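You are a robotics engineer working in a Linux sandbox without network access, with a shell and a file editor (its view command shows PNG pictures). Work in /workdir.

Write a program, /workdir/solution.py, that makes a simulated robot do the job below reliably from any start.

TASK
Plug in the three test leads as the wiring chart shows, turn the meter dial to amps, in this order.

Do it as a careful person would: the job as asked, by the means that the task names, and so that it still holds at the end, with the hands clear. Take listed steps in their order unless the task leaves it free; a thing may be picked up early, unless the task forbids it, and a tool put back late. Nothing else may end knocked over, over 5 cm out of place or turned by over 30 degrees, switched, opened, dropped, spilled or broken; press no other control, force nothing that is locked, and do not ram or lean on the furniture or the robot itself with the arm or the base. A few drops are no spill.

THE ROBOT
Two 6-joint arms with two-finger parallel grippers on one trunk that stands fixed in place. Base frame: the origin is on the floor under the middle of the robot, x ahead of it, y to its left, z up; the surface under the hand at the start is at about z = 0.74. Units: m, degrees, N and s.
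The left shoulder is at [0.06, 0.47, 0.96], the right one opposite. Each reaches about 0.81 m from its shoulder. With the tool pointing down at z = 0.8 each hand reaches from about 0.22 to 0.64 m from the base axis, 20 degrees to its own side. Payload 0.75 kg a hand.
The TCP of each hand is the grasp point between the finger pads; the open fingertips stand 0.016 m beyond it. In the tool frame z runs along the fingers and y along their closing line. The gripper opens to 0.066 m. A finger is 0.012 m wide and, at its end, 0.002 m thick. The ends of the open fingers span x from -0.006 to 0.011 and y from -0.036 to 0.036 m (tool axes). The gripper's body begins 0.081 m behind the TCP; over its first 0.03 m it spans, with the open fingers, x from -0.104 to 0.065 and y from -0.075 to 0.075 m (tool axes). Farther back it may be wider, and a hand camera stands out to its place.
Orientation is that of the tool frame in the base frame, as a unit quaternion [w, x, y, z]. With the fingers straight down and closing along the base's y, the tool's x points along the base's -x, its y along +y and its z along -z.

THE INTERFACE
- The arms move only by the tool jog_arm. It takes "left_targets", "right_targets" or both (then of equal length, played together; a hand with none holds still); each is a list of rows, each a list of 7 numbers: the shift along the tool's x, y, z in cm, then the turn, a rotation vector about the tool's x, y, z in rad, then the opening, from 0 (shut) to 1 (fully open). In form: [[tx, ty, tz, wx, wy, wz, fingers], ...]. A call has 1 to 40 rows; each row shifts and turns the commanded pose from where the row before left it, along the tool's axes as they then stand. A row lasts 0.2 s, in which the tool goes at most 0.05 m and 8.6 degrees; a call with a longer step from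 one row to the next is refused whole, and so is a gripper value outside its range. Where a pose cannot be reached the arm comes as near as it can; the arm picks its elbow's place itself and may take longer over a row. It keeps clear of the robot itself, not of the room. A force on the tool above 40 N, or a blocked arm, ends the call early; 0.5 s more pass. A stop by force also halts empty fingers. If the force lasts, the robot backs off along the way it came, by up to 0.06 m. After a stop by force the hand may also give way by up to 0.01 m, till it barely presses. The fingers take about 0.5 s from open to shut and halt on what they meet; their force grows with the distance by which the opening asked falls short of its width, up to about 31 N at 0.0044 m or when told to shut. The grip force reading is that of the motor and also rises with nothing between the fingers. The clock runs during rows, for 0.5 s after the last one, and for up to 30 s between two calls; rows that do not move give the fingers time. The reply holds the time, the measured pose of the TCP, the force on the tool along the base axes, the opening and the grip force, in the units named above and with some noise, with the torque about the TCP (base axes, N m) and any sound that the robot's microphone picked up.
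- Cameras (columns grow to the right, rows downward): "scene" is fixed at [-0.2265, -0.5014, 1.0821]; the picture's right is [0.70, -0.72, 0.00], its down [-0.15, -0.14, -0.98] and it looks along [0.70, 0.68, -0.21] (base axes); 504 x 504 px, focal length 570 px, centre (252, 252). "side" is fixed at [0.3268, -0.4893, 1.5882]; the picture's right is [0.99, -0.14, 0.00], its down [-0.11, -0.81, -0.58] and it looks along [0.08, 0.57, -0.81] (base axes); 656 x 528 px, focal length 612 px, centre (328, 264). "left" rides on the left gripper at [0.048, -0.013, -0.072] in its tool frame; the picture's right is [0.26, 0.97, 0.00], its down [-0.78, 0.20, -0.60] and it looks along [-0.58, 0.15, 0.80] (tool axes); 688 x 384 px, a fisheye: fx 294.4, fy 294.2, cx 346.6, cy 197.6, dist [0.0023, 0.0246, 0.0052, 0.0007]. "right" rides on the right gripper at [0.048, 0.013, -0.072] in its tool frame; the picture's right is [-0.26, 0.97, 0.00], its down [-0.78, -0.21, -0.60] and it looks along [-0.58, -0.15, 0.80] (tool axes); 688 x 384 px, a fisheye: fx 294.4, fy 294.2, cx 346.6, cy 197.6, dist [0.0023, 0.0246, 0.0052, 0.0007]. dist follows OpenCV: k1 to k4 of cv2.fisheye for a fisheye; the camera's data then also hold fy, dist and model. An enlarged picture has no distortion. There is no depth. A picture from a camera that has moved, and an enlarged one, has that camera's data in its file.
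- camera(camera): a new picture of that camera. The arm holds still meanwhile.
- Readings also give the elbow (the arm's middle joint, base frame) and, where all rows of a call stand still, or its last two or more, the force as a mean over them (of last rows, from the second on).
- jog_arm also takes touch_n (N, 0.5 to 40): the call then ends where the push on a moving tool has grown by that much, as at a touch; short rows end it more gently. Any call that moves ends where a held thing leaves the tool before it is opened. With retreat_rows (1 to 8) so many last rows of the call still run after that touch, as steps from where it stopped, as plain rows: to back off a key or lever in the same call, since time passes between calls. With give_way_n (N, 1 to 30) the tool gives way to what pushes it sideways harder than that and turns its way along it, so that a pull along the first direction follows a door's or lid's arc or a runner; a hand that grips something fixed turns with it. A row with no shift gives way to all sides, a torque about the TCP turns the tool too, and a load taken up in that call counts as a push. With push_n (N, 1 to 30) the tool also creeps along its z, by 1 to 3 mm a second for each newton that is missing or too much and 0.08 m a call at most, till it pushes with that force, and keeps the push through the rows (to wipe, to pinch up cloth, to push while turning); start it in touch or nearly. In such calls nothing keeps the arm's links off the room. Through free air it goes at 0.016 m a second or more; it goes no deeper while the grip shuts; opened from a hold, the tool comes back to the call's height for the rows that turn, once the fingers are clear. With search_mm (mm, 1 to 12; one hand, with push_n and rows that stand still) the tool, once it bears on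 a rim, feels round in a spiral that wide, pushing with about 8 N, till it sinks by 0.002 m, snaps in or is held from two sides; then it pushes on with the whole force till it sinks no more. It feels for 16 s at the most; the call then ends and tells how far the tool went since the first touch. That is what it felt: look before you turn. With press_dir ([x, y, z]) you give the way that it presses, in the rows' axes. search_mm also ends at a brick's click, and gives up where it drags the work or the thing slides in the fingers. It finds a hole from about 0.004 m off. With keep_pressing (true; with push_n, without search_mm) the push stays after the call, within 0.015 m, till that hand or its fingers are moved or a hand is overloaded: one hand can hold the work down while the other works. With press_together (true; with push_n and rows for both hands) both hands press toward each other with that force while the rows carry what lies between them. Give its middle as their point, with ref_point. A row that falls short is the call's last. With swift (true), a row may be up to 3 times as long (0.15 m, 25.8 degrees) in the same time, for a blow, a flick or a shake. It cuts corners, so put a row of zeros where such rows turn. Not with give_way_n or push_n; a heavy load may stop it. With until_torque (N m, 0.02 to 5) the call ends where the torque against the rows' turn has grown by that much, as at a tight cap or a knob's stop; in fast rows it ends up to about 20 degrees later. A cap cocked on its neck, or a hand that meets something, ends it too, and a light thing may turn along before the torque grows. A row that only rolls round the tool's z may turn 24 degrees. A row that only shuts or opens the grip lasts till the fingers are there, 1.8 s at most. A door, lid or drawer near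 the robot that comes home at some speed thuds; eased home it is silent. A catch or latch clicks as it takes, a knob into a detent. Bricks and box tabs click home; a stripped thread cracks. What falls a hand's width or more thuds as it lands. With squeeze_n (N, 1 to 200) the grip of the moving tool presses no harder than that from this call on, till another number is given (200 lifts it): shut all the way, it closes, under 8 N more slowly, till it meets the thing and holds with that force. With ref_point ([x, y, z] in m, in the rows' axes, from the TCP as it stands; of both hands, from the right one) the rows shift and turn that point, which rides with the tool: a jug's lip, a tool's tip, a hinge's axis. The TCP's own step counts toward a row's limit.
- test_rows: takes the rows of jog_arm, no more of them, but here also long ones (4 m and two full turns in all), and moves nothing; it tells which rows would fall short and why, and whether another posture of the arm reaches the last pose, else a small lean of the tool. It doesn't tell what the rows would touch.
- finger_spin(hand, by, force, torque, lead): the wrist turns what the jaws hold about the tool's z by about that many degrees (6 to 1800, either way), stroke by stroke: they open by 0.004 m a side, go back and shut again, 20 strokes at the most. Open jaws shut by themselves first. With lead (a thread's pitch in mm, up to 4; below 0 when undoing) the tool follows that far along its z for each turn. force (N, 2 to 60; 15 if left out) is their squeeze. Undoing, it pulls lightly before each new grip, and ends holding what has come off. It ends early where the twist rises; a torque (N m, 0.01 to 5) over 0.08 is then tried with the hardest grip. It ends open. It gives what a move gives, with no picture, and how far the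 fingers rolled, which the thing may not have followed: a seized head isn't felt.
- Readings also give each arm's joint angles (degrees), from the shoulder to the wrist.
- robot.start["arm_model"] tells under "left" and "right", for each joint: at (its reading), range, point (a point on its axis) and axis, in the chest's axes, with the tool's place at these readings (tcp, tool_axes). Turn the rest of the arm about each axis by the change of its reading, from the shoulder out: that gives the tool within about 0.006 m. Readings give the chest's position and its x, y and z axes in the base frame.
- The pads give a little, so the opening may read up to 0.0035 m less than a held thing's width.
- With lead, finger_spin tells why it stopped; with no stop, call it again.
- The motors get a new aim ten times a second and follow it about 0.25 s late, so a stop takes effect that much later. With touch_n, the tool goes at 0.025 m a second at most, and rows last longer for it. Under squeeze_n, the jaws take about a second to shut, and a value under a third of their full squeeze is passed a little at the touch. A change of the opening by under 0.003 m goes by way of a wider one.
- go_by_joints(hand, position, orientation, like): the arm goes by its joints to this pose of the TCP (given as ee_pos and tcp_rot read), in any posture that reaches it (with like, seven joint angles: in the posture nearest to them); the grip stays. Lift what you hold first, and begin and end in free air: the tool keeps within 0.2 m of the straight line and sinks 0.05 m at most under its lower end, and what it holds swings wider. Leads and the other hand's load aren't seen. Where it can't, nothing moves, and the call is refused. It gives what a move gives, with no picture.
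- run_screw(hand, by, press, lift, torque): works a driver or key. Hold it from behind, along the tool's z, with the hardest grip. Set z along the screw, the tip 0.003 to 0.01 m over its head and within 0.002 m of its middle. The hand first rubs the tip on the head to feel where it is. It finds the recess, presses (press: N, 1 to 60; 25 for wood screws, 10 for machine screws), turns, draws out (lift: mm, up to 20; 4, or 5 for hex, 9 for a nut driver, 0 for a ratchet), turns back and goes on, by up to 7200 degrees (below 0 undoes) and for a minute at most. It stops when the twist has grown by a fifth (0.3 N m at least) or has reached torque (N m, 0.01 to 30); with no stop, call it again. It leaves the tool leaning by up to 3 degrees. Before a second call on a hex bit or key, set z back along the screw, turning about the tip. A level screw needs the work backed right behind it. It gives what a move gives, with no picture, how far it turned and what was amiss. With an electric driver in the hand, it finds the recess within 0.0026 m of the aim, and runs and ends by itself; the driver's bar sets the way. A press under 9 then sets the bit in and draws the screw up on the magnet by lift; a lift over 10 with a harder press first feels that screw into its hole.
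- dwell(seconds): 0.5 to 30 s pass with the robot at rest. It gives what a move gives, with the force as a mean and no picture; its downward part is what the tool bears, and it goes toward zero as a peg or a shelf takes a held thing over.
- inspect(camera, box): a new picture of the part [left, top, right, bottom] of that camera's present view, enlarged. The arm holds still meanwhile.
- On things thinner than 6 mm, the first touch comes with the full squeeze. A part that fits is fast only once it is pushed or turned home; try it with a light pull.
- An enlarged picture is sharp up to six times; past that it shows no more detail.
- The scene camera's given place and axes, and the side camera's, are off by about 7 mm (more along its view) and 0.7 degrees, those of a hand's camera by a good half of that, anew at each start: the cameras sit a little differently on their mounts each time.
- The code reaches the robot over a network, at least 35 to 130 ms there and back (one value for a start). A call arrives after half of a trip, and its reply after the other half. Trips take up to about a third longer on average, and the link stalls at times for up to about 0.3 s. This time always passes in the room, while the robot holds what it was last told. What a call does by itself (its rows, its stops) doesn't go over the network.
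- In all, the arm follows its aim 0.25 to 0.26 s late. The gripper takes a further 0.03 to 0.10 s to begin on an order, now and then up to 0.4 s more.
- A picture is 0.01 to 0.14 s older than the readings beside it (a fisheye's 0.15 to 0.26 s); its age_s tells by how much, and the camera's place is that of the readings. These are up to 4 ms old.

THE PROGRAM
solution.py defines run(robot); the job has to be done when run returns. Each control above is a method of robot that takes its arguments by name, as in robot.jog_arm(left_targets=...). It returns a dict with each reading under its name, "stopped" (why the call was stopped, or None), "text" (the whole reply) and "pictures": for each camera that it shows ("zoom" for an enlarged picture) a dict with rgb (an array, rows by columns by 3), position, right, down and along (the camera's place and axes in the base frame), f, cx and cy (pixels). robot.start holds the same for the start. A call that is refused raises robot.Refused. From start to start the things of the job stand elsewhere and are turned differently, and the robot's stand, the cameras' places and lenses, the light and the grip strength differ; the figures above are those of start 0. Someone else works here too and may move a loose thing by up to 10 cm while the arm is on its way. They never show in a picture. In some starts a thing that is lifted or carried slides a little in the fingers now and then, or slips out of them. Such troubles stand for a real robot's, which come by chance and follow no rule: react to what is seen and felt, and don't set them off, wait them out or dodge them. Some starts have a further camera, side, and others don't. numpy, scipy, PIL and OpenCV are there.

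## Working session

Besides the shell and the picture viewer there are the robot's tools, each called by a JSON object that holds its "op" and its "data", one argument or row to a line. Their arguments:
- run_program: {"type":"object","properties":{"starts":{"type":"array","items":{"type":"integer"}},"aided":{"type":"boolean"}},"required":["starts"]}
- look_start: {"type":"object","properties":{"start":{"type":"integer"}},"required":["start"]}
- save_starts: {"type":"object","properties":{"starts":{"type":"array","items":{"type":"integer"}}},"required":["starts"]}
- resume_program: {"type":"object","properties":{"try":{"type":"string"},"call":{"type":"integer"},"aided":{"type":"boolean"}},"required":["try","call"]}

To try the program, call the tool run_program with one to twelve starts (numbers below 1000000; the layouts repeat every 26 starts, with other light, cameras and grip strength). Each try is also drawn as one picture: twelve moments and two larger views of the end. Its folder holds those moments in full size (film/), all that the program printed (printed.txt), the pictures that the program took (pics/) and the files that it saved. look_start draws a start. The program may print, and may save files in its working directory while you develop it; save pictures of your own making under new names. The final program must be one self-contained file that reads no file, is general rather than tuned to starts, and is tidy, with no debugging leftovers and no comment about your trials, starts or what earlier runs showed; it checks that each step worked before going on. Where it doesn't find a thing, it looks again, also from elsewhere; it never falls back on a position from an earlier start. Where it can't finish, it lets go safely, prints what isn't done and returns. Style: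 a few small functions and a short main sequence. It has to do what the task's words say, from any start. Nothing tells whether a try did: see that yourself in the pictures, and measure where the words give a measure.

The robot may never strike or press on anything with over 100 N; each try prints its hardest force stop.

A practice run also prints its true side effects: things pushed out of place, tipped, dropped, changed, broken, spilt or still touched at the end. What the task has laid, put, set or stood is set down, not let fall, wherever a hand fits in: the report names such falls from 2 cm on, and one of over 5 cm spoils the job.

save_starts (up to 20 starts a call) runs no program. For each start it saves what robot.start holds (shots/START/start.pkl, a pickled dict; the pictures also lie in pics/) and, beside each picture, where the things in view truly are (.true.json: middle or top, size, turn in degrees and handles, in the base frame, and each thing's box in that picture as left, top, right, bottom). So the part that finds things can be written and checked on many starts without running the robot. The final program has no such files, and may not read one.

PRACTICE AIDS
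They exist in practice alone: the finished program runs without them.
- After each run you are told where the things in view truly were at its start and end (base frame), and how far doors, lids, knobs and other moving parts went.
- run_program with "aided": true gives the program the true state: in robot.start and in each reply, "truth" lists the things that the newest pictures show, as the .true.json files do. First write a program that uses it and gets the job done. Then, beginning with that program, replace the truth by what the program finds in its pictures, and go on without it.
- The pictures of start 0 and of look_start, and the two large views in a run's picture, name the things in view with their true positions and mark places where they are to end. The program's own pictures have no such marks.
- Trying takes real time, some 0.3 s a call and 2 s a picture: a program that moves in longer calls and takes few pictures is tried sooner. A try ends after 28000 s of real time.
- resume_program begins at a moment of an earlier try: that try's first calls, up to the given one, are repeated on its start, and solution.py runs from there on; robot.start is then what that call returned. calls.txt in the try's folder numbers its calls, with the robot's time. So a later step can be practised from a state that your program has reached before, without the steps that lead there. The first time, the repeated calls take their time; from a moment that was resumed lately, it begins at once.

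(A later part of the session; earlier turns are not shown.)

{"op": "run_program", "data": {
  "starts": [278,262,255,257,260,261,263,264,266,268,270,271]
}}

```text
start 278: the program ran to its end; ended at 549 s after 329 calls; force stops 0; side effects: none; picture: runs/049_start278/film.png
truly, at the start (base frame, m): red test lead middle [0.26, 0.068, 0.743]; red banana plug middle [0.254, 0.329, 0.746], turned -83.0 degrees; red banana plug middle [0.265, -0.194, 0.746], turned -105.0 degrees; yellow test lead middle [0.391, 0.06, 0.744]; yellow banana plug middle [0.347, 0.252, 0.746], turned -133.0 degrees; yellow banana plug middle [0.441, -0.131, 0.746], turned -9.0 degrees; black test lead middle [0.416, 0.037, 0.743]; black banana plug middle [0.477, 0.245, 0.746], turned -89.0 degrees; black banana plug middle [0.357, -0.172, 0.746], turned -127.0 degrees; meter dial middle [0.554, -0.189, 0.782], turned to 0.0 degrees (shut 0.0, open 135.0); teal microscope camera middle [0.303, 0.348, 0.759], turned -84.0 degrees; orange multimeter middle [0.566, -0.189, 0.758], turned -92.0 degrees; test jig middle [0.581, -0.049, 0.759], turned -112.0 degrees
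truly, at the end (base frame, m): red test lead middle [0.5, -0.025, 0.788]; red banana plug middle [0.573, 0.13, 0.782], turned -78.0 degrees; red banana plug middle [0.501, -0.158, 0.789], turned 148.0 degrees; yellow test lead middle [0.538, -0.123, 0.889]; yellow banana plug middle [0.535, -0.052, 0.781], turned -19.0 degrees; yellow banana plug middle [0.5, -0.184, 0.789], turned -93.0 degrees; black test lead middle [0.494, 0.091, 0.782]; black banana plug middle [0.564, 0.19, 0.782], turned 83.0 degrees; black banana plug middle [0.55, -0.014, 0.781], turned -161.0 degrees; meter dial middle [0.555, -0.187, 0.782], turned to 133.6 degrees (shut 0.0, open 135.0); teal microscope camera middle [0.303, 0.348, 0.759], turned -84.0 degrees; red column knob middle [0.303, 0.417, 0.748], turned -90.0 degrees; short spacer middle [0.303, 0.485, 0.751], turned -97.0 degrees; rubber eye cup middle [0.372, 0.372, 0.747], turned -90.0 degrees; rubber eye cup middle [0.372, 0.442, 0.747], turned -90.0 degrees; long spacer middle [0.303, 0.555, 0.76], turned -85.0 degrees
truly, parts that move: meter dial turns from 0 (shut) to 135 (open) degrees: 0 at the start, 0 to 135 on the way, 133.6 at the end
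All three leads are plugged in, and the dial points at amps.

start 262: the program ran to its end; ended at 698 s after 413 calls; force stops 0; side effects: none; picture: runs/049_start262/film.png
truly, at the start (base frame, m): red test lead middle [0.229, 0.015, 0.743]; red banana plug middle [0.223, 0.277, 0.746], turned -83.0 degrees; red banana plug middle [0.234, -0.247, 0.746], turned -105.0 degrees; yellow test lead middle [0.37, 0.144, 0.743]; yellow banana plug middle [0.383, 0.34, 0.746], turned -75.0 degrees; yellow banana plug middle [0.359, -0.053, 0.746], turned -155.0 degrees; black test lead middle [0.368, -0.02, 0.743]; black banana plug middle [0.294, 0.185, 0.746], turned -153.0 degrees; black banana plug middle [0.423, -0.23, 0.746], turned 24.0 degrees; meter dial middle [0.521, -0.107, 0.782], turned to 0.0 degrees (shut 0.0, open 135.0); orange multimeter middle [0.533, -0.107, 0.758], turned -91.0 degrees; teal microscope camera middle [0.303, 0.398, 0.759], turned -84.0 degrees; test jig middle [0.597, 0.026, 0.759], turned -77.0 degrees; rubber eye cup middle [0.372, 0.422, 0.747], turned -90.0 degrees; eyepiece middle [0.438, 0.422, 0.764], turned -90.0 degrees; bench supply middle [0.656, 0.252, 0.81], turned -63.0 degrees
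truly, at the end (base frame, m): red test lead middle [0.476, 0.022, 0.78]; red banana plug middle [0.576, 0.178, 0.782], turned 92.0 degrees; red banana plug middle [0.468, -0.074, 0.789], turned 146.0 degrees; yellow test lead middle [0.512, -0.011, 0.829]; yellow banana plug middle [0.467, -0.1, 0.789], turned -179.0 degrees; yellow banana plug middle [0.56, -0.002, 0.781], turned 69.0 degrees; black test lead middle [0.563, 0.11, 0.787]; black banana plug middle [0.55, 0.232, 0.782], turned 66.0 degrees; black banana plug middle [0.552, 0.037, 0.781], turned 173.0 degrees; meter dial middle [0.523, -0.103, 0.782], turned to 134.7 degrees (shut 0.0, open 135.0); teal microscope camera middle [0.303, 0.398, 0.759], turned -84.0 degrees; red column knob middle [0.303, 0.467, 0.748], turned -90.0 degrees; rubber eye cup middle [0.372, 0.422, 0.747], turned -90.0 degrees; short spacer middle [0.303, 0.536, 0.751], turned -97.0 degrees; eyepiece middle [0.438, 0.422, 0.764], turned -90.0 degrees; rubber eye cup middle [0.372, 0.492, 0.747], turned -90.0 degrees
truly, parts that move: meter dial turns from 0 (shut) to 135 (open) degrees: 0 at the start, 0 to 135 on the way, 134.7 at the end
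All three leads are plugged in, and the dial points at amps.

start 255: the program ran to its end; ended at 824 s after 587 calls; force stops 0; side effects: none; picture: runs/049_start255/film.png
truly, at the start (base frame, m): red test lead middle [0.232, -0.03, 0.743]; red banana plug middle [0.22, 0.232, 0.746], turned -82.0 degrees; red banana plug middle [0.245, -0.292, 0.746], turned -103.0 degrees; yellow test lead middle [0.354, -0.093, 0.743]; yellow banana plug middle [0.363, 0.103, 0.746], turned -75.0 degrees; yellow banana plug middle [0.346, -0.291, 0.746], turned -105.0 degrees; black test lead middle [0.39, -0.079, 0.743]; black banana plug middle [0.4, 0.138, 0.746], turned -79.0 degrees; black banana plug middle [0.381, -0.296, 0.746], turned -115.0 degrees; meter dial middle [0.512, -0.255, 0.782], turned to 0.0 degrees (shut 0.0, open 135.0); bench supply middle [0.572, 0.133, 0.81], turned -74.0 degrees; test jig middle [0.516, -0.095, 0.759], turned -96.0 degrees; teal microscope camera middle [0.303, 0.298, 0.759], turned -84.0 degrees; eyepiece middle [0.438, 0.322, 0.764], turned -90.0 degrees; rubber eye cup middle [0.372, 0.322, 0.747], turned -90.0 degrees; orange multimeter middle [0.524, -0.256, 0.758], turned -94.0 degrees
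truly, at the end (base frame, m): red test lead middle [0.448, -0.071, 0.791]; red banana plug middle [0.487, 0.101, 0.782], turned -110.0 degrees; red banana plug middle [0.462, -0.219, 0.789], turned -35.0 degrees; yellow test lead middle [0.493, -0.182, 0.887]; yellow banana plug middle [0.472, -0.11, 0.781], turned -6.0 degrees; yellow banana plug middle [0.459, -0.245, 0.789], turned 174.0 degrees; black test lead middle [0.437, 0.049, 0.788]; black banana plug middle [0.479, 0.161, 0.782], turned -74.0 degrees; black banana plug middle [0.476, -0.07, 0.781], turned 175.0 degrees; meter dial middle [0.515, -0.25, 0.782], turned to 134.5 degrees (shut 0.0, open 135.0); short spacer middle [0.303, 0.436, 0.751], turned -97.0 degrees; red column knob middle [0.303, 0.367, 0.748], turned -90.0 degrees; long spacer middle [0.303, 0.506, 0.76], turned -85.0 degrees; teal microscope camera middle [0.303, 0.298, 0.759], turned -84.0 degrees; camera adapter middle [0.372, 0.472, 0.761], turned -90.0 degrees; rubber eye cup middle [0.372, 0.392, 0.747], turned -90.0 degrees
truly, parts that move: meter dial turns from 0 (shut) to 135 (open) degrees: 0 at the start, 0 to 135 on the way, 134.5 at the end
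Trying again: the plug didn't go into supply -
All three leads are plugged in, and the dial points at amps.

start 257: the program ran to its end; ended at 559 s after 341 calls; force stops 0; side effects: none; picture: runs/049_start257/film.png
truly, at the start (base frame, m): red test lead middle [0.242, -0.016, 0.743]; red banana plug middle [0.225, 0.245, 0.746], turned -81.0 degrees; red banana plug middle [0.259, -0.278, 0.746], turned -102.0 degrees; yellow test lead middle [0.348, 0.019, 0.743]; yellow banana plug middle [0.344, 0.215, 0.746], turned -71.0 degrees; yellow banana plug middle [0.353, -0.179, 0.746], turned -102.0 degrees; black test lead middle [0.405, -0.053, 0.743]; black banana plug middle [0.442, 0.161, 0.746], turned -86.0 degrees; black banana plug middle [0.369, -0.267, 0.746], turned -122.0 degrees; meter dial middle [0.521, -0.234, 0.782], turned to 0.0 degrees (shut 0.0, open 135.0); bench supply middle [0.571, 0.137, 0.81], turned -70.0 degrees; test jig middle [0.547, -0.063, 0.759], turned -84.0 degrees; teal microscope camera middle [0.303, 0.298, 0.759], turned -84.0 degrees; eyepiece middle [0.438, 0.322, 0.764], turned -90.0 degrees; rubber eye cup middle [0.372, 0.322, 0.747], turned -90.0 degrees; orange multimeter middle [0.533, -0.232, 0.758], turned -82.0 degrees
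truly, at the end (base frame, m): red test lead middle [0.427, -0.078, 0.779]; red banana plug middle [0.484, 0.074, 0.782], turned -40.0 degrees; red banana plug middle [0.462, -0.215, 0.789], turned 158.0 degrees; yellow test lead middle [0.531, -0.148, 0.833]; yellow banana plug middle [0.508, -0.087, 0.781], turned 5.0 degrees; yellow banana plug middle [0.466, -0.241, 0.789], turned 1.0 degrees; black test lead middle [0.438, 0.033, 0.781]; black banana plug middle [0.464, 0.13, 0.782], turned 63.0 degrees; black banana plug middle [0.504, -0.048, 0.781], turned -174.0 degrees; meter dial middle [0.521, -0.233, 0.782], turned to 134.9 degrees (shut 0.0, open 135.0); short spacer middle [0.303, 0.435, 0.751], turned -97.0 degrees; red column knob middle [0.303, 0.367, 0.748], turned -90.0 degrees; teal microscope camera middle [0.303, 0.298, 0.759], turned -84.0 degrees; long spacer middle [0.303, 0.505, 0.76], turned -85.0 degrees; camera adapter middle [0.372, 0.472, 0.761], turned -90.0 degrees; rubber eye cup middle [0.372, 0.392, 0.747], turned -90.0 degrees
truly, parts that move: meter dial turns from 0 (shut) to 135 (open) degrees: 0 at the start, 0 to 135 on the way, 134.9 at the end
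All three leads are plugged in, and the dial points at amps.

start 260: the program ran to its end; ended at 513 s after 318 calls; force stops 0; side effects: none; picture: runs/049_start260/film.png
truly, at the start (base frame, m): red test lead middle [0.312, 0.105, 0.743]; red banana plug middle [0.324, 0.367, 0.746], turned -87.0 degrees; red banana plug middle [0.301, -0.157, 0.746], turned -109.0 degrees; yellow test lead middle [0.389, 0.172, 0.743]; yellow banana plug middle [0.388, 0.369, 0.746], turned -72.0 degrees; yellow banana plug middle [0.391, -0.025, 0.746], turned -103.0 degrees; black test lead middle [0.432, 0.073, 0.743]; black banana plug middle [0.468, 0.288, 0.746], turned 102.0 degrees; black banana plug middle [0.367, -0.134, 0.746], turned 59.0 degrees; meter dial middle [0.58, -0.086, 0.782], turned to 0.0 degrees (shut 0.0, open 135.0); orange multimeter middle [0.591, -0.089, 0.758], turned -102.0 degrees; bench supply middle [0.59, 0.278, 0.81], turned -96.0 degrees; test jig middle [0.567, 0.085, 0.759], turned -103.0 degrees; teal microscope camera middle [0.353, 0.448, 0.759], turned -84.0 degrees
truly, at the end (base frame, m): red test lead middle [0.466, 0.107, 0.781]; red banana plug middle [0.487, 0.253, 0.782], turned 86.0 degrees; red banana plug middle [0.532, -0.047, 0.789], turned 173.0 degrees; yellow test lead middle [0.544, -0.003, 0.889]; yellow banana plug middle [0.522, 0.075, 0.781], turned -2.0 degrees; yellow banana plug middle [0.526, -0.073, 0.789], turned 171.0 degrees; black test lead middle [0.495, 0.213, 0.779]; black banana plug middle [0.491, 0.313, 0.782], turned 86.0 degrees; black banana plug middle [0.531, 0.114, 0.781], turned 168.0 degrees; meter dial middle [0.581, -0.085, 0.782], turned to 133.7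 degrees (shut 0.0, open 135.0); teal microscope camera middle [0.353, 0.448, 0.759], turned -84.0 degrees; red column knob middle [0.353, 0.517, 0.748], turned -90.0 degrees; rubber eye cup middle [0.422, 0.472, 0.747], turned -90.0 degrees; short spacer middle [0.353, 0.585, 0.751], turned -97.0 degrees; eyepiece middle [0.488, 0.472, 0.764], turned -90.0 degrees; rubber eye cup middle [0.422, 0.542, 0.747], turned -90.0 degrees
truly, parts that move: meter dial turns from 0 (shut) to 135 (open) degrees: 0 at the start, 0 to 135 on the way, 133.7 at the end
All three leads are plugged in, and the dial points at amps.

start 261: the program ran to its end; ended at 643 s after 340 calls; force stops 1, the hardest at 40 N; side effects: none; picture: runs/049_start261/film.png
truly, at the start (base frame, m): red test lead middle [0.248, 0.059, 0.743]; red banana plug middle [0.25, 0.321, 0.746], turned -85.0 degrees; red banana plug middle [0.246, -0.203, 0.746], turned -107.0 degrees; yellow test lead middle [0.341, -0.027, 0.743]; yellow banana plug middle [0.333, 0.169, 0.746], turned -70.0 degrees; yellow banana plug middle [0.35, -0.224, 0.746], turned -101.0 degrees; black test lead middle [0.396, 0.108, 0.743]; black banana plug middle [0.365, 0.323, 0.746], turned -68.0 degrees; black banana plug middle [0.429, -0.106, 0.746], turned -104.0 degrees; meter dial middle [0.556, -0.094, 0.782], turned to 0.0 degrees (shut 0.0, open 135.0); bench supply middle [0.543, 0.259, 0.81], turned -76.0 degrees; test jig middle [0.551, 0.047, 0.759], turned -96.0 degrees; teal microscope camera middle [0.303, 0.398, 0.759], turned -84.0 degrees; eyepiece middle [0.438, 0.422, 0.764], turned -90.0 degrees; rubber eye cup middle [0.372, 0.422, 0.747], turned -90.0 degrees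; orange multimeter middle [0.568, -0.092, 0.758], turned -80.0 degrees
truly, at the end (base frame, m): red test lead middle [0.425, 0.065, 0.784]; red banana plug middle [0.45, 0.205, 0.782], turned -56.0 degrees; red banana plug middle [0.509, -0.059, 0.789], turned 178.0 degrees; yellow test lead middle [0.529, -0.036, 0.892]; yellow banana plug middle [0.507, 0.031, 0.781], turned -7.0 degrees; yellow banana plug middle [0.512, -0.084, 0.789], turned 180.0 degrees; black test lead middle [0.434, 0.161, 0.78]; black banana plug middle [0.435, 0.263, 0.782], turned 103.0 degrees; black banana plug middle [0.511, 0.071, 0.781], turned -175.0 degrees; meter dial middle [0.568, -0.076, 0.782], turned to 135.0 degrees (shut 0.0, open 135.0); teal microscope camera middle [0.303, 0.398, 0.759], turned -84.0 degrees; red column knob middle [0.303, 0.467, 0.748], turned -90.0 degrees; rubber eye cup middle [0.372, 0.422, 0.747], turned -90.0 degrees; short spacer middle [0.303, 0.536, 0.751], turned -97.0 degrees; rubber eye cup middle [0.372, 0.492, 0.747], turned -90.0 degrees; eyepiece middle [0.438, 0.422, 0.764], turned -90.0 degrees
truly, parts that move: meter dial turns from 0 (shut) to 135 (open) degrees: 0 at the start, 0 to 135 on the way, 135 at the end
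Trying again: the right arm stopped early
All three leads are plugged in, and the dial points at amps.

start 263: the program ran to its end; ended at 741 s after 475 calls; force stops 0; side effects: none; picture: runs/049_start263/film.png
truly, at the start (base frame, m): red test lead middle [0.244, -0.041, 0.743]; red banana plug middle [0.256, 0.221, 0.746], turned -87.0 degrees; red banana plug middle [0.231, -0.303, 0.746], turned -109.0 degrees; yellow test lead middle [0.382, -0.087, 0.743]; yellow banana plug middle [0.421, 0.106, 0.746], turned -84.0 degrees; yellow banana plug middle [0.344, -0.28, 0.746], turned -114.0 degrees; black test lead middle [0.48, -0.059, 0.756]; black banana plug middle [0.494, 0.155, 0.746], turned -30.0 degrees; black banana plug middle [0.438, -0.275, 0.746], turned 136.0 degrees; meter dial middle [0.56, -0.136, 0.782], turned to 0.0 degrees (shut 0.0, open 135.0); test jig middle [0.529, 0.021, 0.759], turned -68.0 degrees; teal microscope camera middle [0.303, 0.348, 0.759], turned -84.0 degrees; bench supply middle [0.615, 0.193, 0.81], turned -90.0 degrees; rubber eye cup middle [0.372, 0.372, 0.747], turned -90.0 degrees; eyepiece middle [0.438, 0.372, 0.764], turned -90.0 degrees
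truly, at the end (base frame, m): red test lead middle [0.466, 0.009, 0.793]; red banana plug middle [0.513, 0.152, 0.782], turned 94.0 degrees; red banana plug middle [0.502, -0.113, 0.79], turned 157.0 degrees; yellow test lead middle [0.533, -0.089, 0.882]; yellow banana plug middle [0.498, -0.013, 0.781], turned 13.0 degrees; yellow banana plug middle [0.506, -0.139, 0.789], turned 177.0 degrees; black test lead middle [0.436, 0.075, 0.78]; black banana plug middle [0.508, 0.212, 0.782], turned 93.0 degrees; black banana plug middle [0.483, 0.024, 0.781], turned -159.0 degrees; meter dial middle [0.561, -0.132, 0.782], turned to 133.9 degrees (shut 0.0, open 135.0); teal microscope camera middle [0.303, 0.348, 0.759], turned -84.0 degrees; red column knob middle [0.303, 0.417, 0.748], turned -90.0 degrees; short spacer middle [0.303, 0.486, 0.751], turned -97.0 degrees; rubber eye cup middle [0.372, 0.372, 0.747], turned -90.0 degrees; rubber eye cup middle [0.372, 0.442, 0.747], turned -90.0 degrees; long spacer middle [0.303, 0.556, 0.76], turned -85.0 degrees
truly, parts that move: meter dial turns from 0 (shut) to 135 (open) degrees: 0 at the start, 0 to 135 on the way, 133.9 at the end
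Trying again: the plug didn't go into jig +
Trying again: the yellow plug isn't where it was seen
All three leads are plugged in, and the dial points at amps.

start 264: the program ran to its end; ended at 546 s after 332 calls; force stops 0; side effects: none; picture: runs/049_start264/film.png
truly, at the start (base frame, m): red test lead middle [0.227, 0.076, 0.743]; red banana plug middle [0.222, 0.337, 0.746], turned -84.0 degrees; red banana plug middle [0.231, -0.187, 0.746], turned -105.0 degrees; yellow test lead middle [0.279, -0.031, 0.743]; yellow banana plug middle [0.289, 0.166, 0.746], turned -75.0 degrees; yellow banana plug middle [0.27, -0.228, 0.746], turned -106.0 degrees; black test lead middle [0.417, 0.02, 0.743]; black banana plug middle [0.423, 0.237, 0.746], turned -78.0 degrees; black banana plug middle [0.412, -0.197, 0.746], turned -114.0 degrees; meter dial middle [0.535, -0.154, 0.782], turned to 0.0 degrees (shut 0.0, open 135.0); test jig middle [0.54, 0.066, 0.759], turned -75.0 degrees; orange multimeter middle [0.547, -0.158, 0.758], turned -112.0 degrees; teal microscope camera middle [0.303, 0.398, 0.759], turned -84.0 degrees; eyepiece middle [0.438, 0.422, 0.764], turned -90.0 degrees; rubber eye cup middle [0.372, 0.422, 0.747], turned -90.0 degrees; bench supply middle [0.681, 0.248, 0.81], turned -75.0 degrees
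truly, at the end (base frame, m): red test lead middle [0.507, 0.039, 0.791]; red banana plug middle [0.589, 0.192, 0.782], turned -32.0 degrees; red banana plug middle [0.506, -0.099, 0.789], turned 144.0 degrees; yellow test lead middle [0.52, -0.06, 0.882]; yellow banana plug middle [0.504, 0.036, 0.781], turned 5.0 degrees; yellow banana plug middle [0.494, -0.122, 0.789], turned 65.0 degrees; black test lead middle [0.497, 0.16, 0.787]; black banana plug middle [0.574, 0.25, 0.782], turned 104.0 degrees; black banana plug middle [0.494, 0.075, 0.781], turned -168.0 degrees; meter dial middle [0.544, -0.146, 0.782], turned to 135.0 degrees (shut 0.0, open 135.0); teal microscope camera middle [0.303, 0.398, 0.759], turned -84.0 degrees; red column knob middle [0.303, 0.467, 0.748], turned -90.0 degrees; rubber eye cup middle [0.372, 0.422, 0.747], turned -90.0 degrees; short spacer middle [0.303, 0.535, 0.751], turned -97.0 degrees; rubber eye cup middle [0.372, 0.492, 0.747], turned -90.0 degrees; eyepiece middle [0.438, 0.422, 0.764], turned -90.0 degrees
truly, parts that move: meter dial turns from 0 (shut) to 135 (open) degrees: 0 at the start, 0 to 135 on the way, 135 at the end
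All three leads are plugged in, and the dial points at amps.

start 266: the program ran to its end; ended at 499 s after 303 calls; force stops 0; side effects: none; picture: runs/049_start266/film.png
truly, at the start (base frame, m): red test lead middle [0.261, -0.015, 0.743]; red banana plug middle [0.24, 0.246, 0.746], turned -80.0 degrees; red banana plug middle [0.282, -0.276, 0.746], turned -102.0 degrees; yellow test lead middle [0.315, -0.145, 0.743]; yellow banana plug middle [0.318, 0.052, 0.746], turned -73.0 degrees; yellow banana plug middle [0.312, -0.342, 0.746], turned -104.0 degrees; black test lead middle [0.412, 0.006, 0.743]; black banana plug middle [0.464, 0.217, 0.746], turned -90.0 degrees; black banana plug middle [0.362, -0.205, 0.746], turned -126.0 degrees; meter dial middle [0.525, -0.218, 0.782], turned to 0.0 degrees (shut 0.0, open 135.0); test jig middle [0.498, -0.071, 0.759], turned -91.0 degrees; bench supply middle [0.642, 0.134, 0.81], turned -74.0 degrees; teal microscope camera middle [0.303, 0.298, 0.759], turned -84.0 degrees; eyepiece middle [0.438, 0.322, 0.764], turned -90.0 degrees; orange multimeter middle [0.537, -0.219, 0.758], turned -96.0 degrees; rubber eye cup middle [0.372, 0.322, 0.747], turned -90.0 degrees
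truly, at the end (base frame, m): red test lead middle [0.446, -0.051, 0.797]; red banana plug middle [0.551, 0.077, 0.782], turned -71.0 degrees; red banana plug middle [0.473, -0.184, 0.789], turned 154.0 degrees; yellow test lead middle [0.49, -0.156, 0.888]; yellow banana plug middle [0.456, -0.09, 0.781], turned -3.0 degrees; yellow banana plug middle [0.47, -0.21, 0.789], turned 174.0 degrees; black test lead middle [0.456, 0.042, 0.787]; black banana plug middle [0.535, 0.135, 0.782], turned -65.0 degrees; black banana plug middle [0.457, -0.05, 0.781], turned 179.0 degrees; meter dial middle [0.526, -0.216, 0.782], turned to 133.6 degrees (shut 0.0, open 135.0); short spacer middle [0.303, 0.436, 0.751], turned -97.0 degrees; red column knob middle [0.303, 0.367, 0.748], turned -90.0 degrees; teal microscope camera middle [0.303, 0.298, 0.759], turned -84.0 degrees; long spacer middle [0.303, 0.506, 0.76], turned -85.0 degrees; camera adapter middle [0.372, 0.472, 0.761], turned -90.0 degrees; rubber eye cup middle [0.372, 0.392, 0.747], turned -90.0 degrees
truly, parts that move: meter dial turns from 0 (shut) to 135 (open) degrees: 0 at the start, 0 to 135 on the way, 133.6 at the end
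All three leads are plugged in, and the dial points at amps.

start 268: the program ran to its end; ended at 526 s after 308 calls; force stops 0; side effects: none; picture: runs/049_start268/film.png
truly, at the start (base frame, m): red test lead middle [0.255, 0.091, 0.743]; red banana plug middle [0.246, 0.353, 0.746], turned -83.0 degrees; red banana plug middle [0.263, -0.171, 0.746], turned -104.0 degrees; yellow test lead middle [0.388, 0.149, 0.743]; yellow banana plug middle [0.441, 0.338, 0.746], turned -88.0 degrees; yellow banana plug middle [0.334, -0.041, 0.746], turned -119.0 degrees; black test lead middle [0.448, 0.139, 0.743]; black banana plug middle [0.486, 0.353, 0.746], turned -87.0 degrees; black banana plug middle [0.41, -0.074, 0.746], turned -122.0 degrees; meter dial middle [0.532, -0.068, 0.782], turned to 0.0 degrees (shut 0.0, open 135.0); orange multimeter middle [0.544, -0.07, 0.758], turned -101.0 degrees; test jig middle [0.565, 0.079, 0.759], turned -106.0 degrees; teal microscope camera middle [0.303, 0.448, 0.759], turned -84.0 degrees; rubber eye cup middle [0.372, 0.472, 0.747], turned -90.0 degrees; eyepiece middle [0.438, 0.472, 0.764], turned -90.0 degrees; bench supply middle [0.656, 0.289, 0.81], turned -83.0 degrees
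truly, at the end (base frame, m): red test lead middle [0.481, 0.103, 0.784]; red banana plug middle [0.557, 0.246, 0.782], turned 95.0 degrees; red banana plug middle [0.486, -0.028, 0.789], turned 157.0 degrees; yellow test lead middle [0.518, 0.0, 0.891]; yellow banana plug middle [0.519, 0.071, 0.781], turned -7.0 degrees; yellow banana plug middle [0.48, -0.053, 0.79], turned 168.0 degrees; black test lead middle [0.499, 0.209, 0.781]; black banana plug middle [0.549, 0.305, 0.782], turned 97.0 degrees; black banana plug middle [0.53, 0.11, 0.781], turned -175.0 degrees; meter dial middle [0.535, -0.065, 0.782], turned to 134.0 degrees (shut 0.0, open 135.0); teal microscope camera middle [0.303, 0.448, 0.759], turned -84.0 degrees; red column knob middle [0.303, 0.517, 0.748], turned -90.0 degrees; rubber eye cup middle [0.372, 0.472, 0.747], turned -90.0 degrees; eyepiece middle [0.438, 0.472, 0.764], turned -90.0 degrees; rubber eye cup middle [0.372, 0.542, 0.747], turned -90.0 degrees; short spacer middle [0.303, 0.586, 0.751], turned -97.0 degrees
truly, parts that move: meter dial turns from 0 (shut) to 135 (open) degrees: 0 at the start, 0 to 135 on the way, 134 at the end
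All three leads are plugged in, and the dial points at amps.

start 270: the program ran to its end; ended at 726 s after 418 calls; force stops 0; side effects: none; picture: runs/049_start270/film.png
truly, at the start (base frame, m): red test lead middle [0.279, -0.031, 0.743]; red banana plug middle [0.273, 0.231, 0.746], turned -83.0 degrees; red banana plug middle [0.285, -0.293, 0.746], turned -105.0 degrees; yellow test lead middle [0.321, 0.045, 0.743]; yellow banana plug middle [0.308, 0.241, 0.746], turned -69.0 degrees; yellow banana plug middle [0.335, -0.152, 0.746], turned -99.0 degrees; black test lead middle [0.409, 0.051, 0.743]; black banana plug middle [0.397, 0.267, 0.746], turned -74.0 degrees; black banana plug middle [0.421, -0.166, 0.746], turned -109.0 degrees; meter dial middle [0.552, -0.19, 0.782], turned to 0.0 degrees (shut 0.0, open 135.0); orange multimeter middle [0.564, -0.192, 0.758], turned -98.0 degrees; bench supply middle [0.576, 0.162, 0.81], turned -83.0 degrees; teal microscope camera middle [0.303, 0.348, 0.759], turned -84.0 degrees; test jig middle [0.603, -0.013, 0.759], turned -74.0 degrees
truly, at the end (base frame, m): red test lead middle [0.448, -0.022, 0.781]; red banana plug middle [0.477, 0.121, 0.782], turned -33.0 degrees; red banana plug middle [0.5, -0.156, 0.789], turned 142.0 degrees; yellow test lead middle [0.524, -0.068, 0.812]; yellow banana plug middle [0.568, -0.044, 0.781], turned 7.0 degrees; yellow banana plug middle [0.497, -0.182, 0.789], turned 171.0 degrees; black test lead middle [0.504, 0.073, 0.779]; black banana plug middle [0.557, -0.005, 0.781], turned -104.0 degrees; black banana plug middle [0.47, 0.18, 0.782], turned -84.0 degrees; meter dial middle [0.552, -0.19, 0.782], turned to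 133.5 degrees (shut 0.0, open 135.0); teal microscope camera middle [0.303, 0.348, 0.759], turned -84.0 degrees; red column knob middle [0.303, 0.417, 0.748], turned -90.0 degrees; short spacer middle [0.303, 0.485, 0.751], turned -97.0 degrees; rubber eye cup middle [0.372, 0.372, 0.747], turned -90.0 degrees; rubber eye cup middle [0.372, 0.442, 0.747], turned -90.0 degrees; long spacer middle [0.303, 0.555, 0.76], turned -85.0 degrees
truly, parts that move: meter dial turns from 0 (shut) to 135 (open) degrees: 0 at the start, 0 to 134 on the way, 133.5 at the end
All three leads are plugged in, and the dial points at amps.

start 271: the program ran to its end; ended at 798 s after 508 calls; force stops 0; side effects: none; picture: runs/049_start271/film.png
truly, at the start (base frame, m): red test lead middle [0.268, -0.012, 0.743]; red banana plug middle [0.244, 0.248, 0.746], turned -79.0 degrees; red banana plug middle [0.292, -0.274, 0.746], turned -101.0 degrees; yellow test lead middle [0.316, -0.007, 0.743]; yellow banana plug middle [0.308, 0.189, 0.746], turned -70.0 degrees; yellow banana plug middle [0.325, -0.204, 0.746], turned -100.0 degrees; black test lead middle [0.419, -0.023, 0.743]; black banana plug middle [0.435, 0.194, 0.746], turned -81.0 degrees; black banana plug middle [0.404, -0.239, 0.746], turned -116.0 degrees; meter dial middle [0.531, -0.226, 0.782], turned to 0.0 degrees (shut 0.0, open 135.0); bench supply middle [0.56, 0.142, 0.81], turned -84.0 degrees; test jig middle [0.576, -0.06, 0.759], turned -106.0 degrees; teal microscope camera middle [0.303, 0.298, 0.759], turned -84.0 degrees; eyepiece middle [0.438, 0.322, 0.764], turned -90.0 degrees; rubber eye cup middle [0.372, 0.322, 0.747], turned -90.0 degrees; orange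 multimeter middle [0.543, -0.228, 0.758], turned -98.0 degrees
truly, at the end (base frame, m): red test lead middle [0.435, -0.035, 0.784]; red banana plug middle [0.46, 0.119, 0.782], turned 130.0 degrees; red banana plug middle [0.481, -0.192, 0.789], turned 152.0 degrees; yellow test lead middle [0.51, -0.111, 0.803]; yellow banana plug middle [0.53, -0.068, 0.781], turned -14.0 degrees; yellow banana plug middle [0.477, -0.217, 0.789], turned 83.0 degrees; black test lead middle [0.463, 0.075, 0.783]; black banana plug middle [0.46, 0.179, 0.782], turned 89.0 degrees; black banana plug middle [0.541, -0.029, 0.781], turned -174.0 degrees; meter dial middle [0.532, -0.225, 0.782], turned to 135.0 degrees (shut 0.0, open 135.0); short spacer middle [0.303, 0.436, 0.751], turned -97.0 degrees; red column knob middle [0.303, 0.367, 0.748], turned -90.0 degrees; long spacer middle [0.303, 0.506, 0.76], turned -85.0 degrees; teal microscope camera middle [0.303, 0.298, 0.759], turned -84.0 degrees; camera adapter middle [0.372, 0.472, 0.761], turned -90.0 degrees; rubber eye cup middle [0.372, 0.392, 0.747], turned -90.0 degrees
truly, parts that move: meter dial turns from 0 (shut) to 135 (open) degrees: 0 at the start, 0 to 135 on the way, 135 at the end
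Trying again: the plug didn't go into supply -
All three leads are plugged in, and the dial points at amps.
```

```bash
cd /workdir && cp -r src src_049 && for r in 261 255 263 271 270 264; do sh tools/short.sh 049_start$r | cut -c1-170 | grep -v "^dial" ; done; cat tools/seq.sh tools/short.sh
```

```text
== /workdir/runs/049_start261
PICK black 365 315 742|99 left for supply - [ 40. 0. -24. 0.]
PICK black 428 -85 743|-78 left for jig - [40. 0. 0. 0.]
PICK yellow 329 160 749|93 left for jig + [40. 0. 0. 0.]
PICK yellow 357 -205 749|-137 right for meter COM [40. 0. 24. 0.]
PICK red 246 311 745|90 left for supply + [40. 7. 24. 0.]
PICK red 248 -176 745|-100 right for meter A [ 40. 0. -24. 0.]
EVENT #323 stopped in row 1 right hand: the force on the tool passed its limit at 40 N the readings are from after the stop; the c
TROUBLE #323 the right arm stopped early
ALL DONE
END t 643.2 rt 879
== /workdir/runs/049_start255
PICK black 398 125 743|83 left for supply - [ 40. -7. -24. 0.]
touch [ 0.8 -0.1 0.3] on face [0. 0.1 1.7]
touch [-0.3 -0.2 0.8] on face [ 0. -0.3 0.2]
touch [-0.6 -0.8 -1.1] on face [ 0. -0.9 -2.2]
touch [ 1.1 0.1 -0.5] on face [0. 0.4 1.6]
touch [-1.5 -2.2 -1.2] on face [ 0. -2.6 -3.9]
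 REGRIP 12.0 11.2 [11.6 1.3 0.5] [ 0 -2 1] s [ 0 -1 0] F [-6 13 2]
 REGRIP 12.0 11.2 [11.4 0.2 -0. ] [ 0 -1 2] s [ 0 -1 1] F [-3 9 0]
 REGRIP 12.0 11.2 [11.8 0.6 1.2] [ 0 -1 0] s [0 0 0] F [-4 8 2]
LOW socket 0.13415697031751192
 REGRIP 12.0 11.5 [11.2 3.3 -3. ] [ 0 -1 0] s [ 1 -2 1] F [-3 -4 -6]
LOW socket 0.1002601052366058
 REGRIP 12.0 11.9 [12. 2.2 -0. ] [0 0 1] s [ 0 -1 1] F [-1 -4 1]
RESULT supply - False
TROUBLE #211 the plug didnt go into supply -
PICK black 410 132 732|55 left for supply - [40. 0. 0. 0.]
 REGRIP 12.0 11.2 [11.1 0.2 0.1] [1 1 1] s [ 0 -2 0] F [-4 4 0]
PICK black 385 -210 737|-76 right for jig - [40. 0. 0. 0.]
PICK yellow 359 90 747|84 right for jig + [40. 0. 12. 0.]
touch [-1.5 -0.1 -0.7] on face [ 0. 0.3 -3.2]
PICK yellow 346 -274 747|-138 right for meter COM [33. 0. 0. 0.]
SHIFT red 249 -285 744|-88 right to 312 163 756|76 [ 40. -10. -15. 0.]
PICK red 240 209 741|87 left for supply + [40. 14. 24. 0.]
PICK red 332 157 742|112 right for meter A [ 40. 0. -24. 0.]
ALL DONE
END t 824.2 rt 1028
== /workdir/runs/049_start263
PICK black 497 152 740|80 left for supply - [ 40. -7. -24. 0.]
PICK black 430 -170 739|-77 right for jig - [40. 0. 12. 0.]
PICK yellow 420 99 752|76 right for jig + [33. -7. 0. 0.]
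touch [-1.9 -0.9 -0.4] on face [ 0. -0.4 -4.8]
touch [0.9 0.6 2.4] on face [0. 0.3 4.6]
touch [-0.6 -0.9 -5.7] on face [ 0. -0.7 -7. ]
touch [ 0.6 -0.5 1.4] on face [ 0. -0.7 2.7]
touch [ 2.1 -1.6 2.7] on face [ 0. -2.2 7.3]
touch [ 1. -0.3 -4.3] on face [ 0. -0.6 -1.9]
RESULT jig + False
TROUBLE #218 the plug didnt go into jig +
PICK yellow 427 97 749|84 right for jig + [ 33. -7. -12. 0.]
TROUBLE #242 the yellow plug isnt where it was seen
SHIFT yellow 427 97 750|85 left to 366 61 757|100 [7. 0. 0. 0.]
PICK yellow 364 75 750|95 right for jig + [40. 7. 0. 0.]
PICK yellow 352 -257 746|-120 right for meter COM [40. 0. 12. 0.]
PICK red 265 217 746|84 left for supply + [40. 0. 24. 0.]
PICK red 235 -268 746|-107 right for meter A [ 40. 0. -24. 0.]
ALL DONE
END t 740.9 rt 1024
== /workdir/runs/049_start271
SHIFT black 434 193 743|88 left to 343 193 756|103 [ 40. -20. -30. 0.]
PICK black 348 206 742|101 left for supply - [40. 0. 0. 0.]
 REGRIP 10.3 11.2 [9.1 1.3 1.8] [1 0 4] s [0 0 0] F [-6 10 2]
 REGRIP 12.0 11.2 [11.2 0.1 -1.6] [-2 -1 0] s [1 0 1] F [-1 -1 -5]
 REGRIP 12.0 11.2 [10.8 1.3 -1.4] [-1 1 -1] s [0 0 0] F [-3 6 1]
 REGRIP 12.0 11.2 [11.6 0.5 0.5] [0 1 0] s [ 0 -2 1] F [-4 5 0]
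RESULT supply - False
TROUBLE #170 the plug didnt go into supply -
PICK black 346 218 743|81 left for supply - [ 40. 0. -12. 0.]
PITCH 6 [0.57 0.43 0.57]
PICK black 398 -181 742|-72 right for jig - [40. 0. 0. 0.]
SHIFT yellow 304 188 747|95 left to 382 -42 757|-24 [18. 0. 0. 0.]
PICK yellow 385 -45 749|-43 right for jig + [40. 0. 24. 0.]
PICK yellow 338 -171 749|-133 right for meter COM [33. 0. 0. 0.]
PICK red 239 245 743|97 left for supply + [40. 7. 24. 0.]
PICK red 290 -235 745|-91 right for meter A [40. 0. 0. 0.]
ALL DONE
END t 797.8 rt 984
== /workdir/runs/049_start270
SHIFT black 427 -161 740|-81 right to 389 -87 756|-81 [-4. 0. 0. 0.]
PICK black 394 -97 741|-60 left for supply - [ 40. 0. -24. 0.]
SHIFT black 404 266 738|109 left to 364 233 756|-100 [ -4. 0. 180. 0.]
PICK black 367 241 743|107 left for jig - [ 40. 0. -24. 0.]
PITCH 8 [0.57 0.49 0.58 0.59]
PITCH 8 [0.56 0.54 0.56]
touch [ 1.5 2.3 -1.4] on face [0. 2.6 1.7]
SHIFT yellow 304 237 749|95 left to 406 13 757|5 [18. 0. 0. 0.]
PICK yellow 417 13 751|-28 right for jig + [40. 0. 24. 0.]
PICK yellow 356 -145 747|-128 right for meter COM [26. 0. 0. 0.]
PICK red 270 226 743|92 left for supply + [40. 0. 12. 0.]
PICK red 289 -271 743|-85 right for meter A [40. 0. 0. 0.]
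ALL DONE
END t 726.1 rt 960
== /workdir/runs/049_start264
PICK black 427 234 740|90 left for supply - [40. 0. 0. 0.]
PICK black 415 -125 739|-99 left for jig - [40. 7. 24. 0.]
PICK yellow 288 158 747|89 left for jig + [40. 0. 0. 0.]
PICK yellow 281 -179 753|-141 right for meter COM [40. 0. 0. 0.]
touch [ 1.3 -0.7 -0.1] on face [ 0. -0.9 2.2]
PICK red 223 331 745|92 left for supply + [40. 14. 24. 0.]
PICK red 229 -154 746|-104 right for meter A [ 40. -7. -24. 0.]
ALL DONE
END t 545.5 rt 789
# usage: seq.sh RUN FROM TO : the log between two calls, without the moves
awk -v a=$2 -v b=$3 '/^   #/{n=substr($1,2)+0} n>=a&&n<=b' /workdir/runs/$1*/out.txt | grep -v "^   #[0-9]* [lr]\|^   lag\|^   faces\|^MARK${4:+\|$4}" | sed "s/  */ /g" | cut -c1-170
for d in /workdir/runs/$1*; do echo "== $d"; grep "^PICK\|^SHIFT\|^TROUBLE\|^LOW\|^PITCH\|^  REGRIP\|^CRASH\|^END\|^ALL\|^touch\|^dial\|False\|^EVENT.*stopped\|^EVENT.*thud\|Error" $d/out.txt | sed "s/[(),']//g; s/  */ /g" | cut -c1-130; done
```

```bash
cd /workdir && awk '/^   #/{n=substr($1,2)+0} n>=305' runs/049_start261/out.txt | grep -v "^   lag\|^   faces\|^   hole" | sed "s/  */ /g" | cut -c1-190
```

```text
 #305 r1 t=560.1 rt=807 p=[ 571.5 -126.3 805.3] q=[ 23 54 62 45 54 105] F=[-3.5 -1. 1.7] w=0.0
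 turn 14.0 [14.2 9. -4.3] [-1. 1.2 1.1] [-3.5 -1. 1.7]
 #306 r1 t=560.9 rt=807 p=[ 567.3 -127.4 805.1] q=[ 23 54 62 45 55 104] F=[3.8 2.3 1.9] w=0.0
 turn 29.0 [14.3 8.6 -4.6] [-2.3 2.1 0.6] [3.8 2.3 1.9]
 #307 r1 t=561.8 rt=808 p=[ 563.6 -127.9 804.6] q=[ 23 54 62 45 56 104] F=[5.5 2.1 1.5] w=0.0
 turn 44.0 [14.4 9.2 -5.1] [-3.6 3.8 0.7] [5.5 2.1 1.5]
 #308 r1 t=562.6 rt=809 p=[ 560.3 -126.9 804.4] q=[ 23 54 62 47 57 103] F=[7. 1.1 2.5] w=0.0
EVENT #308 ['heard: click']
 turn 59.0 [13.7 9.5 -5. ] [-5.1 5.6 0.9] [7. 1.1 2.5]
 #309 r1 t=563.4 rt=810 p=[ 553.8 -121.8 804.3] q=[ 23 54 62 47 58 103] F=[ 3. -1.4 1.6] w=0.0
EVENT #309 ['heard: click']
 turn 74.0 [15.3 5.5 -5.1] [-3.3 4.6 0.9] [ 3. -1.4 1.6]
 #310 r1 t=564.2 rt=810 p=[ 552.9 -121.8 803.1] q=[ 23 54 62 47 58 103] F=[-10. -7.1 3.6] w=0.0
 turn 89.0 [14.3 9.3 -6.4] [-3.2 6.9 2.2] [-10. -7.1 3.6]
 #311 r1 t=565.1 rt=811 p=[ 548.5 -112.2 803.7] q=[ 24 54 63 48 57 103] F=[-1.3 -1.7 3.5] w=0.0
EVENT #311 ['heard: click']
 turn 104.0 [17.3 3.8 -5.7] [-0.3 3.3 2.7] [-1.3 -1.7 3.5]
 #312 r1 t=565.9 rt=812 p=[ 548.6 -112.2 802.8] q=[ 24 54 63 48 57 103] F=[-6.9 -6.5 4. ] w=0.0
 turn 119.0 [15.7 8.1 -6.6] [1.7 3.8 4.1] [-6.9 -6.5 4. ]
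 #313 r1 t=566.7 rt=813 p=[ 551.7 -111.1 803.4] q=[ 24 54 63 48 56 103] F=[-2.1 -4.6 3.6] w=0.0
 turn 134.0 [11.2 8.9 -5.9] [0.8 7. 4.9] [-2.1 -4.6 3.6]
 #314 r1 t=567.6 rt=815 p=[ 551.8 -104. 803.8] q=[ 25 54 63 49 54 103] F=[-7. -7.2 3.6] w=0.0
 turn 149.0 [14.1 7. -5.4] [0.8 6.8 5.3] [-7. -7.2 3.6]
 #315 r13 t=570.8 rt=817 p=[ 574. -165.5 863.7] q=[ 20 44 68 41 56 108] F=[17. 7.4 -4. ] w=0.0
 #316 pic
dial 0.68 moved [-7.5 5.4 -0.5] [ 0.2 -0.1 -2.1] angle 132
 #317 r2 t=572.8 rt=820 p=[ 579.2 -146.5 857.6] q=[ 22 46 66 42 53 109] F=[-14.8 -7. 2.7] w=0.0
 #318 pic
dial 0.6 moved [-0.7 -1.4 0.3] [-0.2 0.1 0.1] angle 135
 #319 r10 t=576.2 rt=823 p=[ 550.7 -102.9 809.6] q=[ 28 49 70 45 44 107] F=[-5.2 -3.3 3.7] w=0.0
at dial -20 [ 0.5 -16.2 0.1] [ 28. 49. 70. 45. 44. 107.]
 #320 r1 t=577.0 rt=823 p=[ 551.1 -102.4 807.2] q=[ 28 49 70 46 43 107] F=[-11.8 -7.5 7.2] w=0.0
 turn 114.0 [14.4 6.4 -2.3] [ 0.2 -0.7 -2.7] [-11.8 -7.5 7.2]
 #321 r1 t=577.9 rt=824 p=[ 551.2 -102.3 807.1] q=[ 28 49 70 45 43 107] F=[-23. -15.3 11.4] w=0.0
 turn 129.0 [12.2 9.8 -2.4] [ 0.3 2.6 -5.4] [-23. -15.3 11.4]
 #322 r1 t=578.7 rt=825 p=[554.4 -98.8 807.2] q=[ 28 50 69 45 43 108] F=[-22.7 -19.1 13.8] w=0.0
 turn 144.0 [ 9.9 7.8 -2.2] [-1.8 6.3 -8.3] [-22.7 -19.1 13.8]
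 #323 r1 t=579.8 rt=827 p=[556. -93. 808.2] q=[ 28 50 68 45 43 108] F=[ 6. 2.6 -0.1] w=0.0
EVENT #323 stopped in row 1 (right hand): the force on the tool passed its limit at 40 N (the readings are from after the stop); the commanded pose is now the measured one []
TROUBLE #323 the right arm stopped early
 #324 r1 t=580.6 rt=829 p=[556.4 -94.6 807.8] q=[ 28 50 68 44 43 108] F=[-1.3 -1.3 -0.8] w=0.0
 #325 r1 t=581.6 rt=830 p=[555.1 -93.4 808.5] q=[ 28 50 68 45 44 108] F=[-6.9 -3.7 0.5] w=17.9
 #326 r6 t=583.5 rt=833 p=[ 553.6 -116.1 869.7] q=[ 26 42 72 42 48 111] F=[12.4 6.7 -5.9] w=19.1
 #327 r1 t=584.5 rt=834 p=[ 552.3 -117. 869.6] q=[ 26 42 72 42 48 111] F=[ 7.7 3.9 -5.8] w=23.9
 #328 r30 t=591.2 rt=836 p=[ 256.2 -399.3 1055. ] q=[ 19 -30 119 0 89 20] F=[7.9 3.8 3.9] w=23.9
 #329 l20 t=595.8 rt=838 p=[438. 80.7 957.6] q=[47 34 60 -3 78 19] F=[ 12.6 -14.5 2.6] w=65.8
 #330 pic
LOOK left [549.8 42.2] {'jig': '(546 44 770|-95)'} []
 #331 l22 t=605.9 rt=850 p=[ 254.3 397.3 1053.6] q=[ 20 -30 119 1 89 19] F=[ 6.9 -4.6 5.8] w=65.8
 #332 r20 t=610.5 rt=851 p=[ 469.2 -122.8 968.7] q=[42 31 64 -4 76 17] F=[11.5 10.5 3.7] w=66.0
 #333 pic
LOOK right [582.2 -90.2] {'meter': '(585 -88 776|-86)'} []
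 #334 r19 t=619.7 rt=864 p=[ 260.8 -398.8 1054. ] q=[ 19 -28 118 0 89 20] F=[8.3 4. 5.6] w=66.0
 #335 l10 t=622.4 rt=865 p=[337.5 255.7 973.6] q=[ 39 -5 114 -3 62 19] F=[1.2 0.3 6.2] w=65.8
 #336 pic
LOOK left [454.5 233.1] {'supply': '(454 233 740|-75)'} []
MARK 336 t 622.4
 #337 l10 t=629.8 rt=873 p=[ 260.9 398.5 1049.9] q=[ 19 -28 118 1 89 19] F=[ 8.4 -3.4 2.3] w=65.8
 #338 r28 t=636.0 rt=875 p=[ 584.6 -157.7 876.8] q=[ 21 49 56 36 65 100] F=[4.2 0.4 4.9] w=0.0
 #339 pic
dial 0.71 moved [-13.8 1.6 10.4] [-3.1 4.3 -0.1] angle 135
ALL DONE
 #340 r28 t=643.2 rt=879 p=[ 259.2 -400.9 1052.2] q=[ 19 -28 118 0 90 20] F=[8. 3.8 3.7] w=0.0
END t 643.2 rt 879
```

```bash
cd /workdir && sh tools/seq.sh 049_start271 70 125 | head -70
```

```text
 #71 pic
socket 0.77 moved [ 0.6 17.3 -4.1] tilt [ 1.9 -1.7 0. ]
 #74 pic
socket 0.64 moved [ 2.5 -4.9 1.2] tilt [ 2.2 -1. -0. ]
 step [-7.2 0.1 -1.6] [0 0 0] s [0 0 2] F [ 5 -10 -5]
 step [-3.7 -0. -0.1] [0 0 0] s [-1 0 0] F [ 2 -3 -3]
 step [-2.2 -0. 0.6] [-1 0 0] s [ 1 0 -1] F [ 4 -10 -4]
 step [ 0.3 -0.2 -0.5] [0 0 0] s [1 0 0] F [ 6 -11 -4]
 step [ 1. -0.2 -0.4] [0 0 0] s [3 0 0] F [ 8 -10 -5]
 step [ 1.7 -0.6 -0.4] [0 0 0] s [4 1 1] F [ 10 -13 -8]
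 push 3 [ 1.8 -0.5 -0.2] [0 0 0] s [3 1 1] F [ 7 -8 -4]
 push 5 [ 1.9 -0.5 -0.2] [0 0 0] s [5 3 2] F [ 7 -7 -4]
 push 7 [ 1.9 -0.4 -0.3] [0 0 0] s [7 3 3] F [ 9 -10 -5]
 push 9 [ 2.2 -0.3 -0.3] [0 0 0] s [8 4 4] F [ 9 -2 -3]
 push 11 [ 2.6 -0.1 -0.4] [0 0 0] s [10 5 5] F [12 -5 -4]
 push 12 [ 2.8 -0.1 -0.3] [0 0 0] s [11 6 5] F [13 -7 -5]
 push 12 [ 3.2 -0.9 -5.2] [ 1 5 -1] s [11 8 8] F [8 2 0]
 push 12 [ 3. 0.1 -4.6] [0 1 5] s [12 7 9] F [14 -9 -2]
 push 12 [ 5.6 0.8 -1.8] [-1 -4 1] s [9 4 8] F [10 -2 0]
 push 12 [ 5.7 0.8 -1.9] [-1 -4 1] s [12 5 8] F [12 -2 -2]
 #92 pic
socket 0.63 moved [-0.4 0.7 -0.3] tilt [ 2.1 -1.2 -0. ]
 push 3 [ 5.8 0.1 -1.6] [-1 -4 1] s [3 2 1] F [ 6 -7 -5]
 push 5 [ 5.8 0.1 -1.6] [-1 -5 1] s [5 3 2] F [ 9 -4 -5]
 push 7 [ 5.9 0.2 -1.8] [-1 -4 1] s [7 4 3] F [11 -9 -5]
 push 9 [ 6. 0.3 -1.8] [-1 -4 2] s [9 5 4] F [13 -5 -5]
 push 11 [ 5.9 0.2 -1.7] [-1 -5 2] s [11 6 5] F [14 -9 -5]
 push 12 [ 6. 0.2 -1.7] [-1 -5 2] s [12 6 6] F [15 -7 -4]
 push 12 [ 6. -1.9 -6.8] [ 1 4 -1] s [11 10 8] F [9 1 0]
 push 12 [ 5.3 -0.2 -4.9] [0 1 4] s [13 8 8] F [13 -9 -2]
 push 12 [ 8. 0.4 -2.8] [-1 -4 1] s [9 5 7] F [ 9 1 -1]
 push 14 [ 8.1 0.5 -2.8] [-1 -5 1] s [13 7 8] F [14 -4 -1]
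 push 16 [10.8 -1.8 -6.3] [ 0 -1 -4] s [12 9 11] F [9 7 4]
 push 18 [11.2 -1.7 -7. ] [ 0 0 -4] s [17 10 14] F [13 5 2]
 push 20 [ 9.1 -1.8 -8.3] [ 1 3 -1] s [21 14 14] F [15 -1 2]
 push 22 [12.9 6.6 -5.8] [0 1 4] s [18 8 12] F [ 20 -11 1]
 push 24 [13.4 6.3 -5.8] [0 1 5] s [23 9 13] F [ 27 -15 -3]
 #109 pic
socket 0.58 moved [ 3. 4.8 -0.2] tilt [ 2.6 -1.3 -0. ]
 REGRIP 10.3 11.2 [9.1 1.3 1.8] [1 0 4] s [0 0 0] F [-6 10 2]
 push 3 [11.2 1.2 2.6] [0 0 0] s [2 2 0] F [-6 11 4]
 push 5 [11.3 1.2 2.6] [0 0 0] s [4 3 1] F [-2 11 4]
 push 7 [11.8 1.3 2.6] [0 0 0] s [6 4 2] F [-1 10 2]
 push 9 [11.9 1.7 2.7] [0 0 0] s [8 4 3] F [1 4 3]
 push 11 [12.3 1.7 3.1] [0 0 0] s [10 5 4] F [2 6 2]
 push 13 [12.8 1.9 3.1] [0 0 0] s [11 6 5] F [4 7 5]
 push 15 [13. 1.2 3. ] [ 1 2 -1] s [13 8 5] F [8 5 8]
 push 17 [15.4 3. 11. ] [-1 0 2] s [13 8 -2] F [12 -6 4]
 push 19 [15.8 3.2 11.1] [-1 0 2] s [17 9 -1] F [18 -9 -1]
 push 21 [19.6 2.7 14. ] [-2 -3 2] s [15 9 -2] F [18 -3 -2]
 push 23 [21.7 2.4 14.8] [-2 -3 1] s [19 11 -1] F [22 -3 -3]
```

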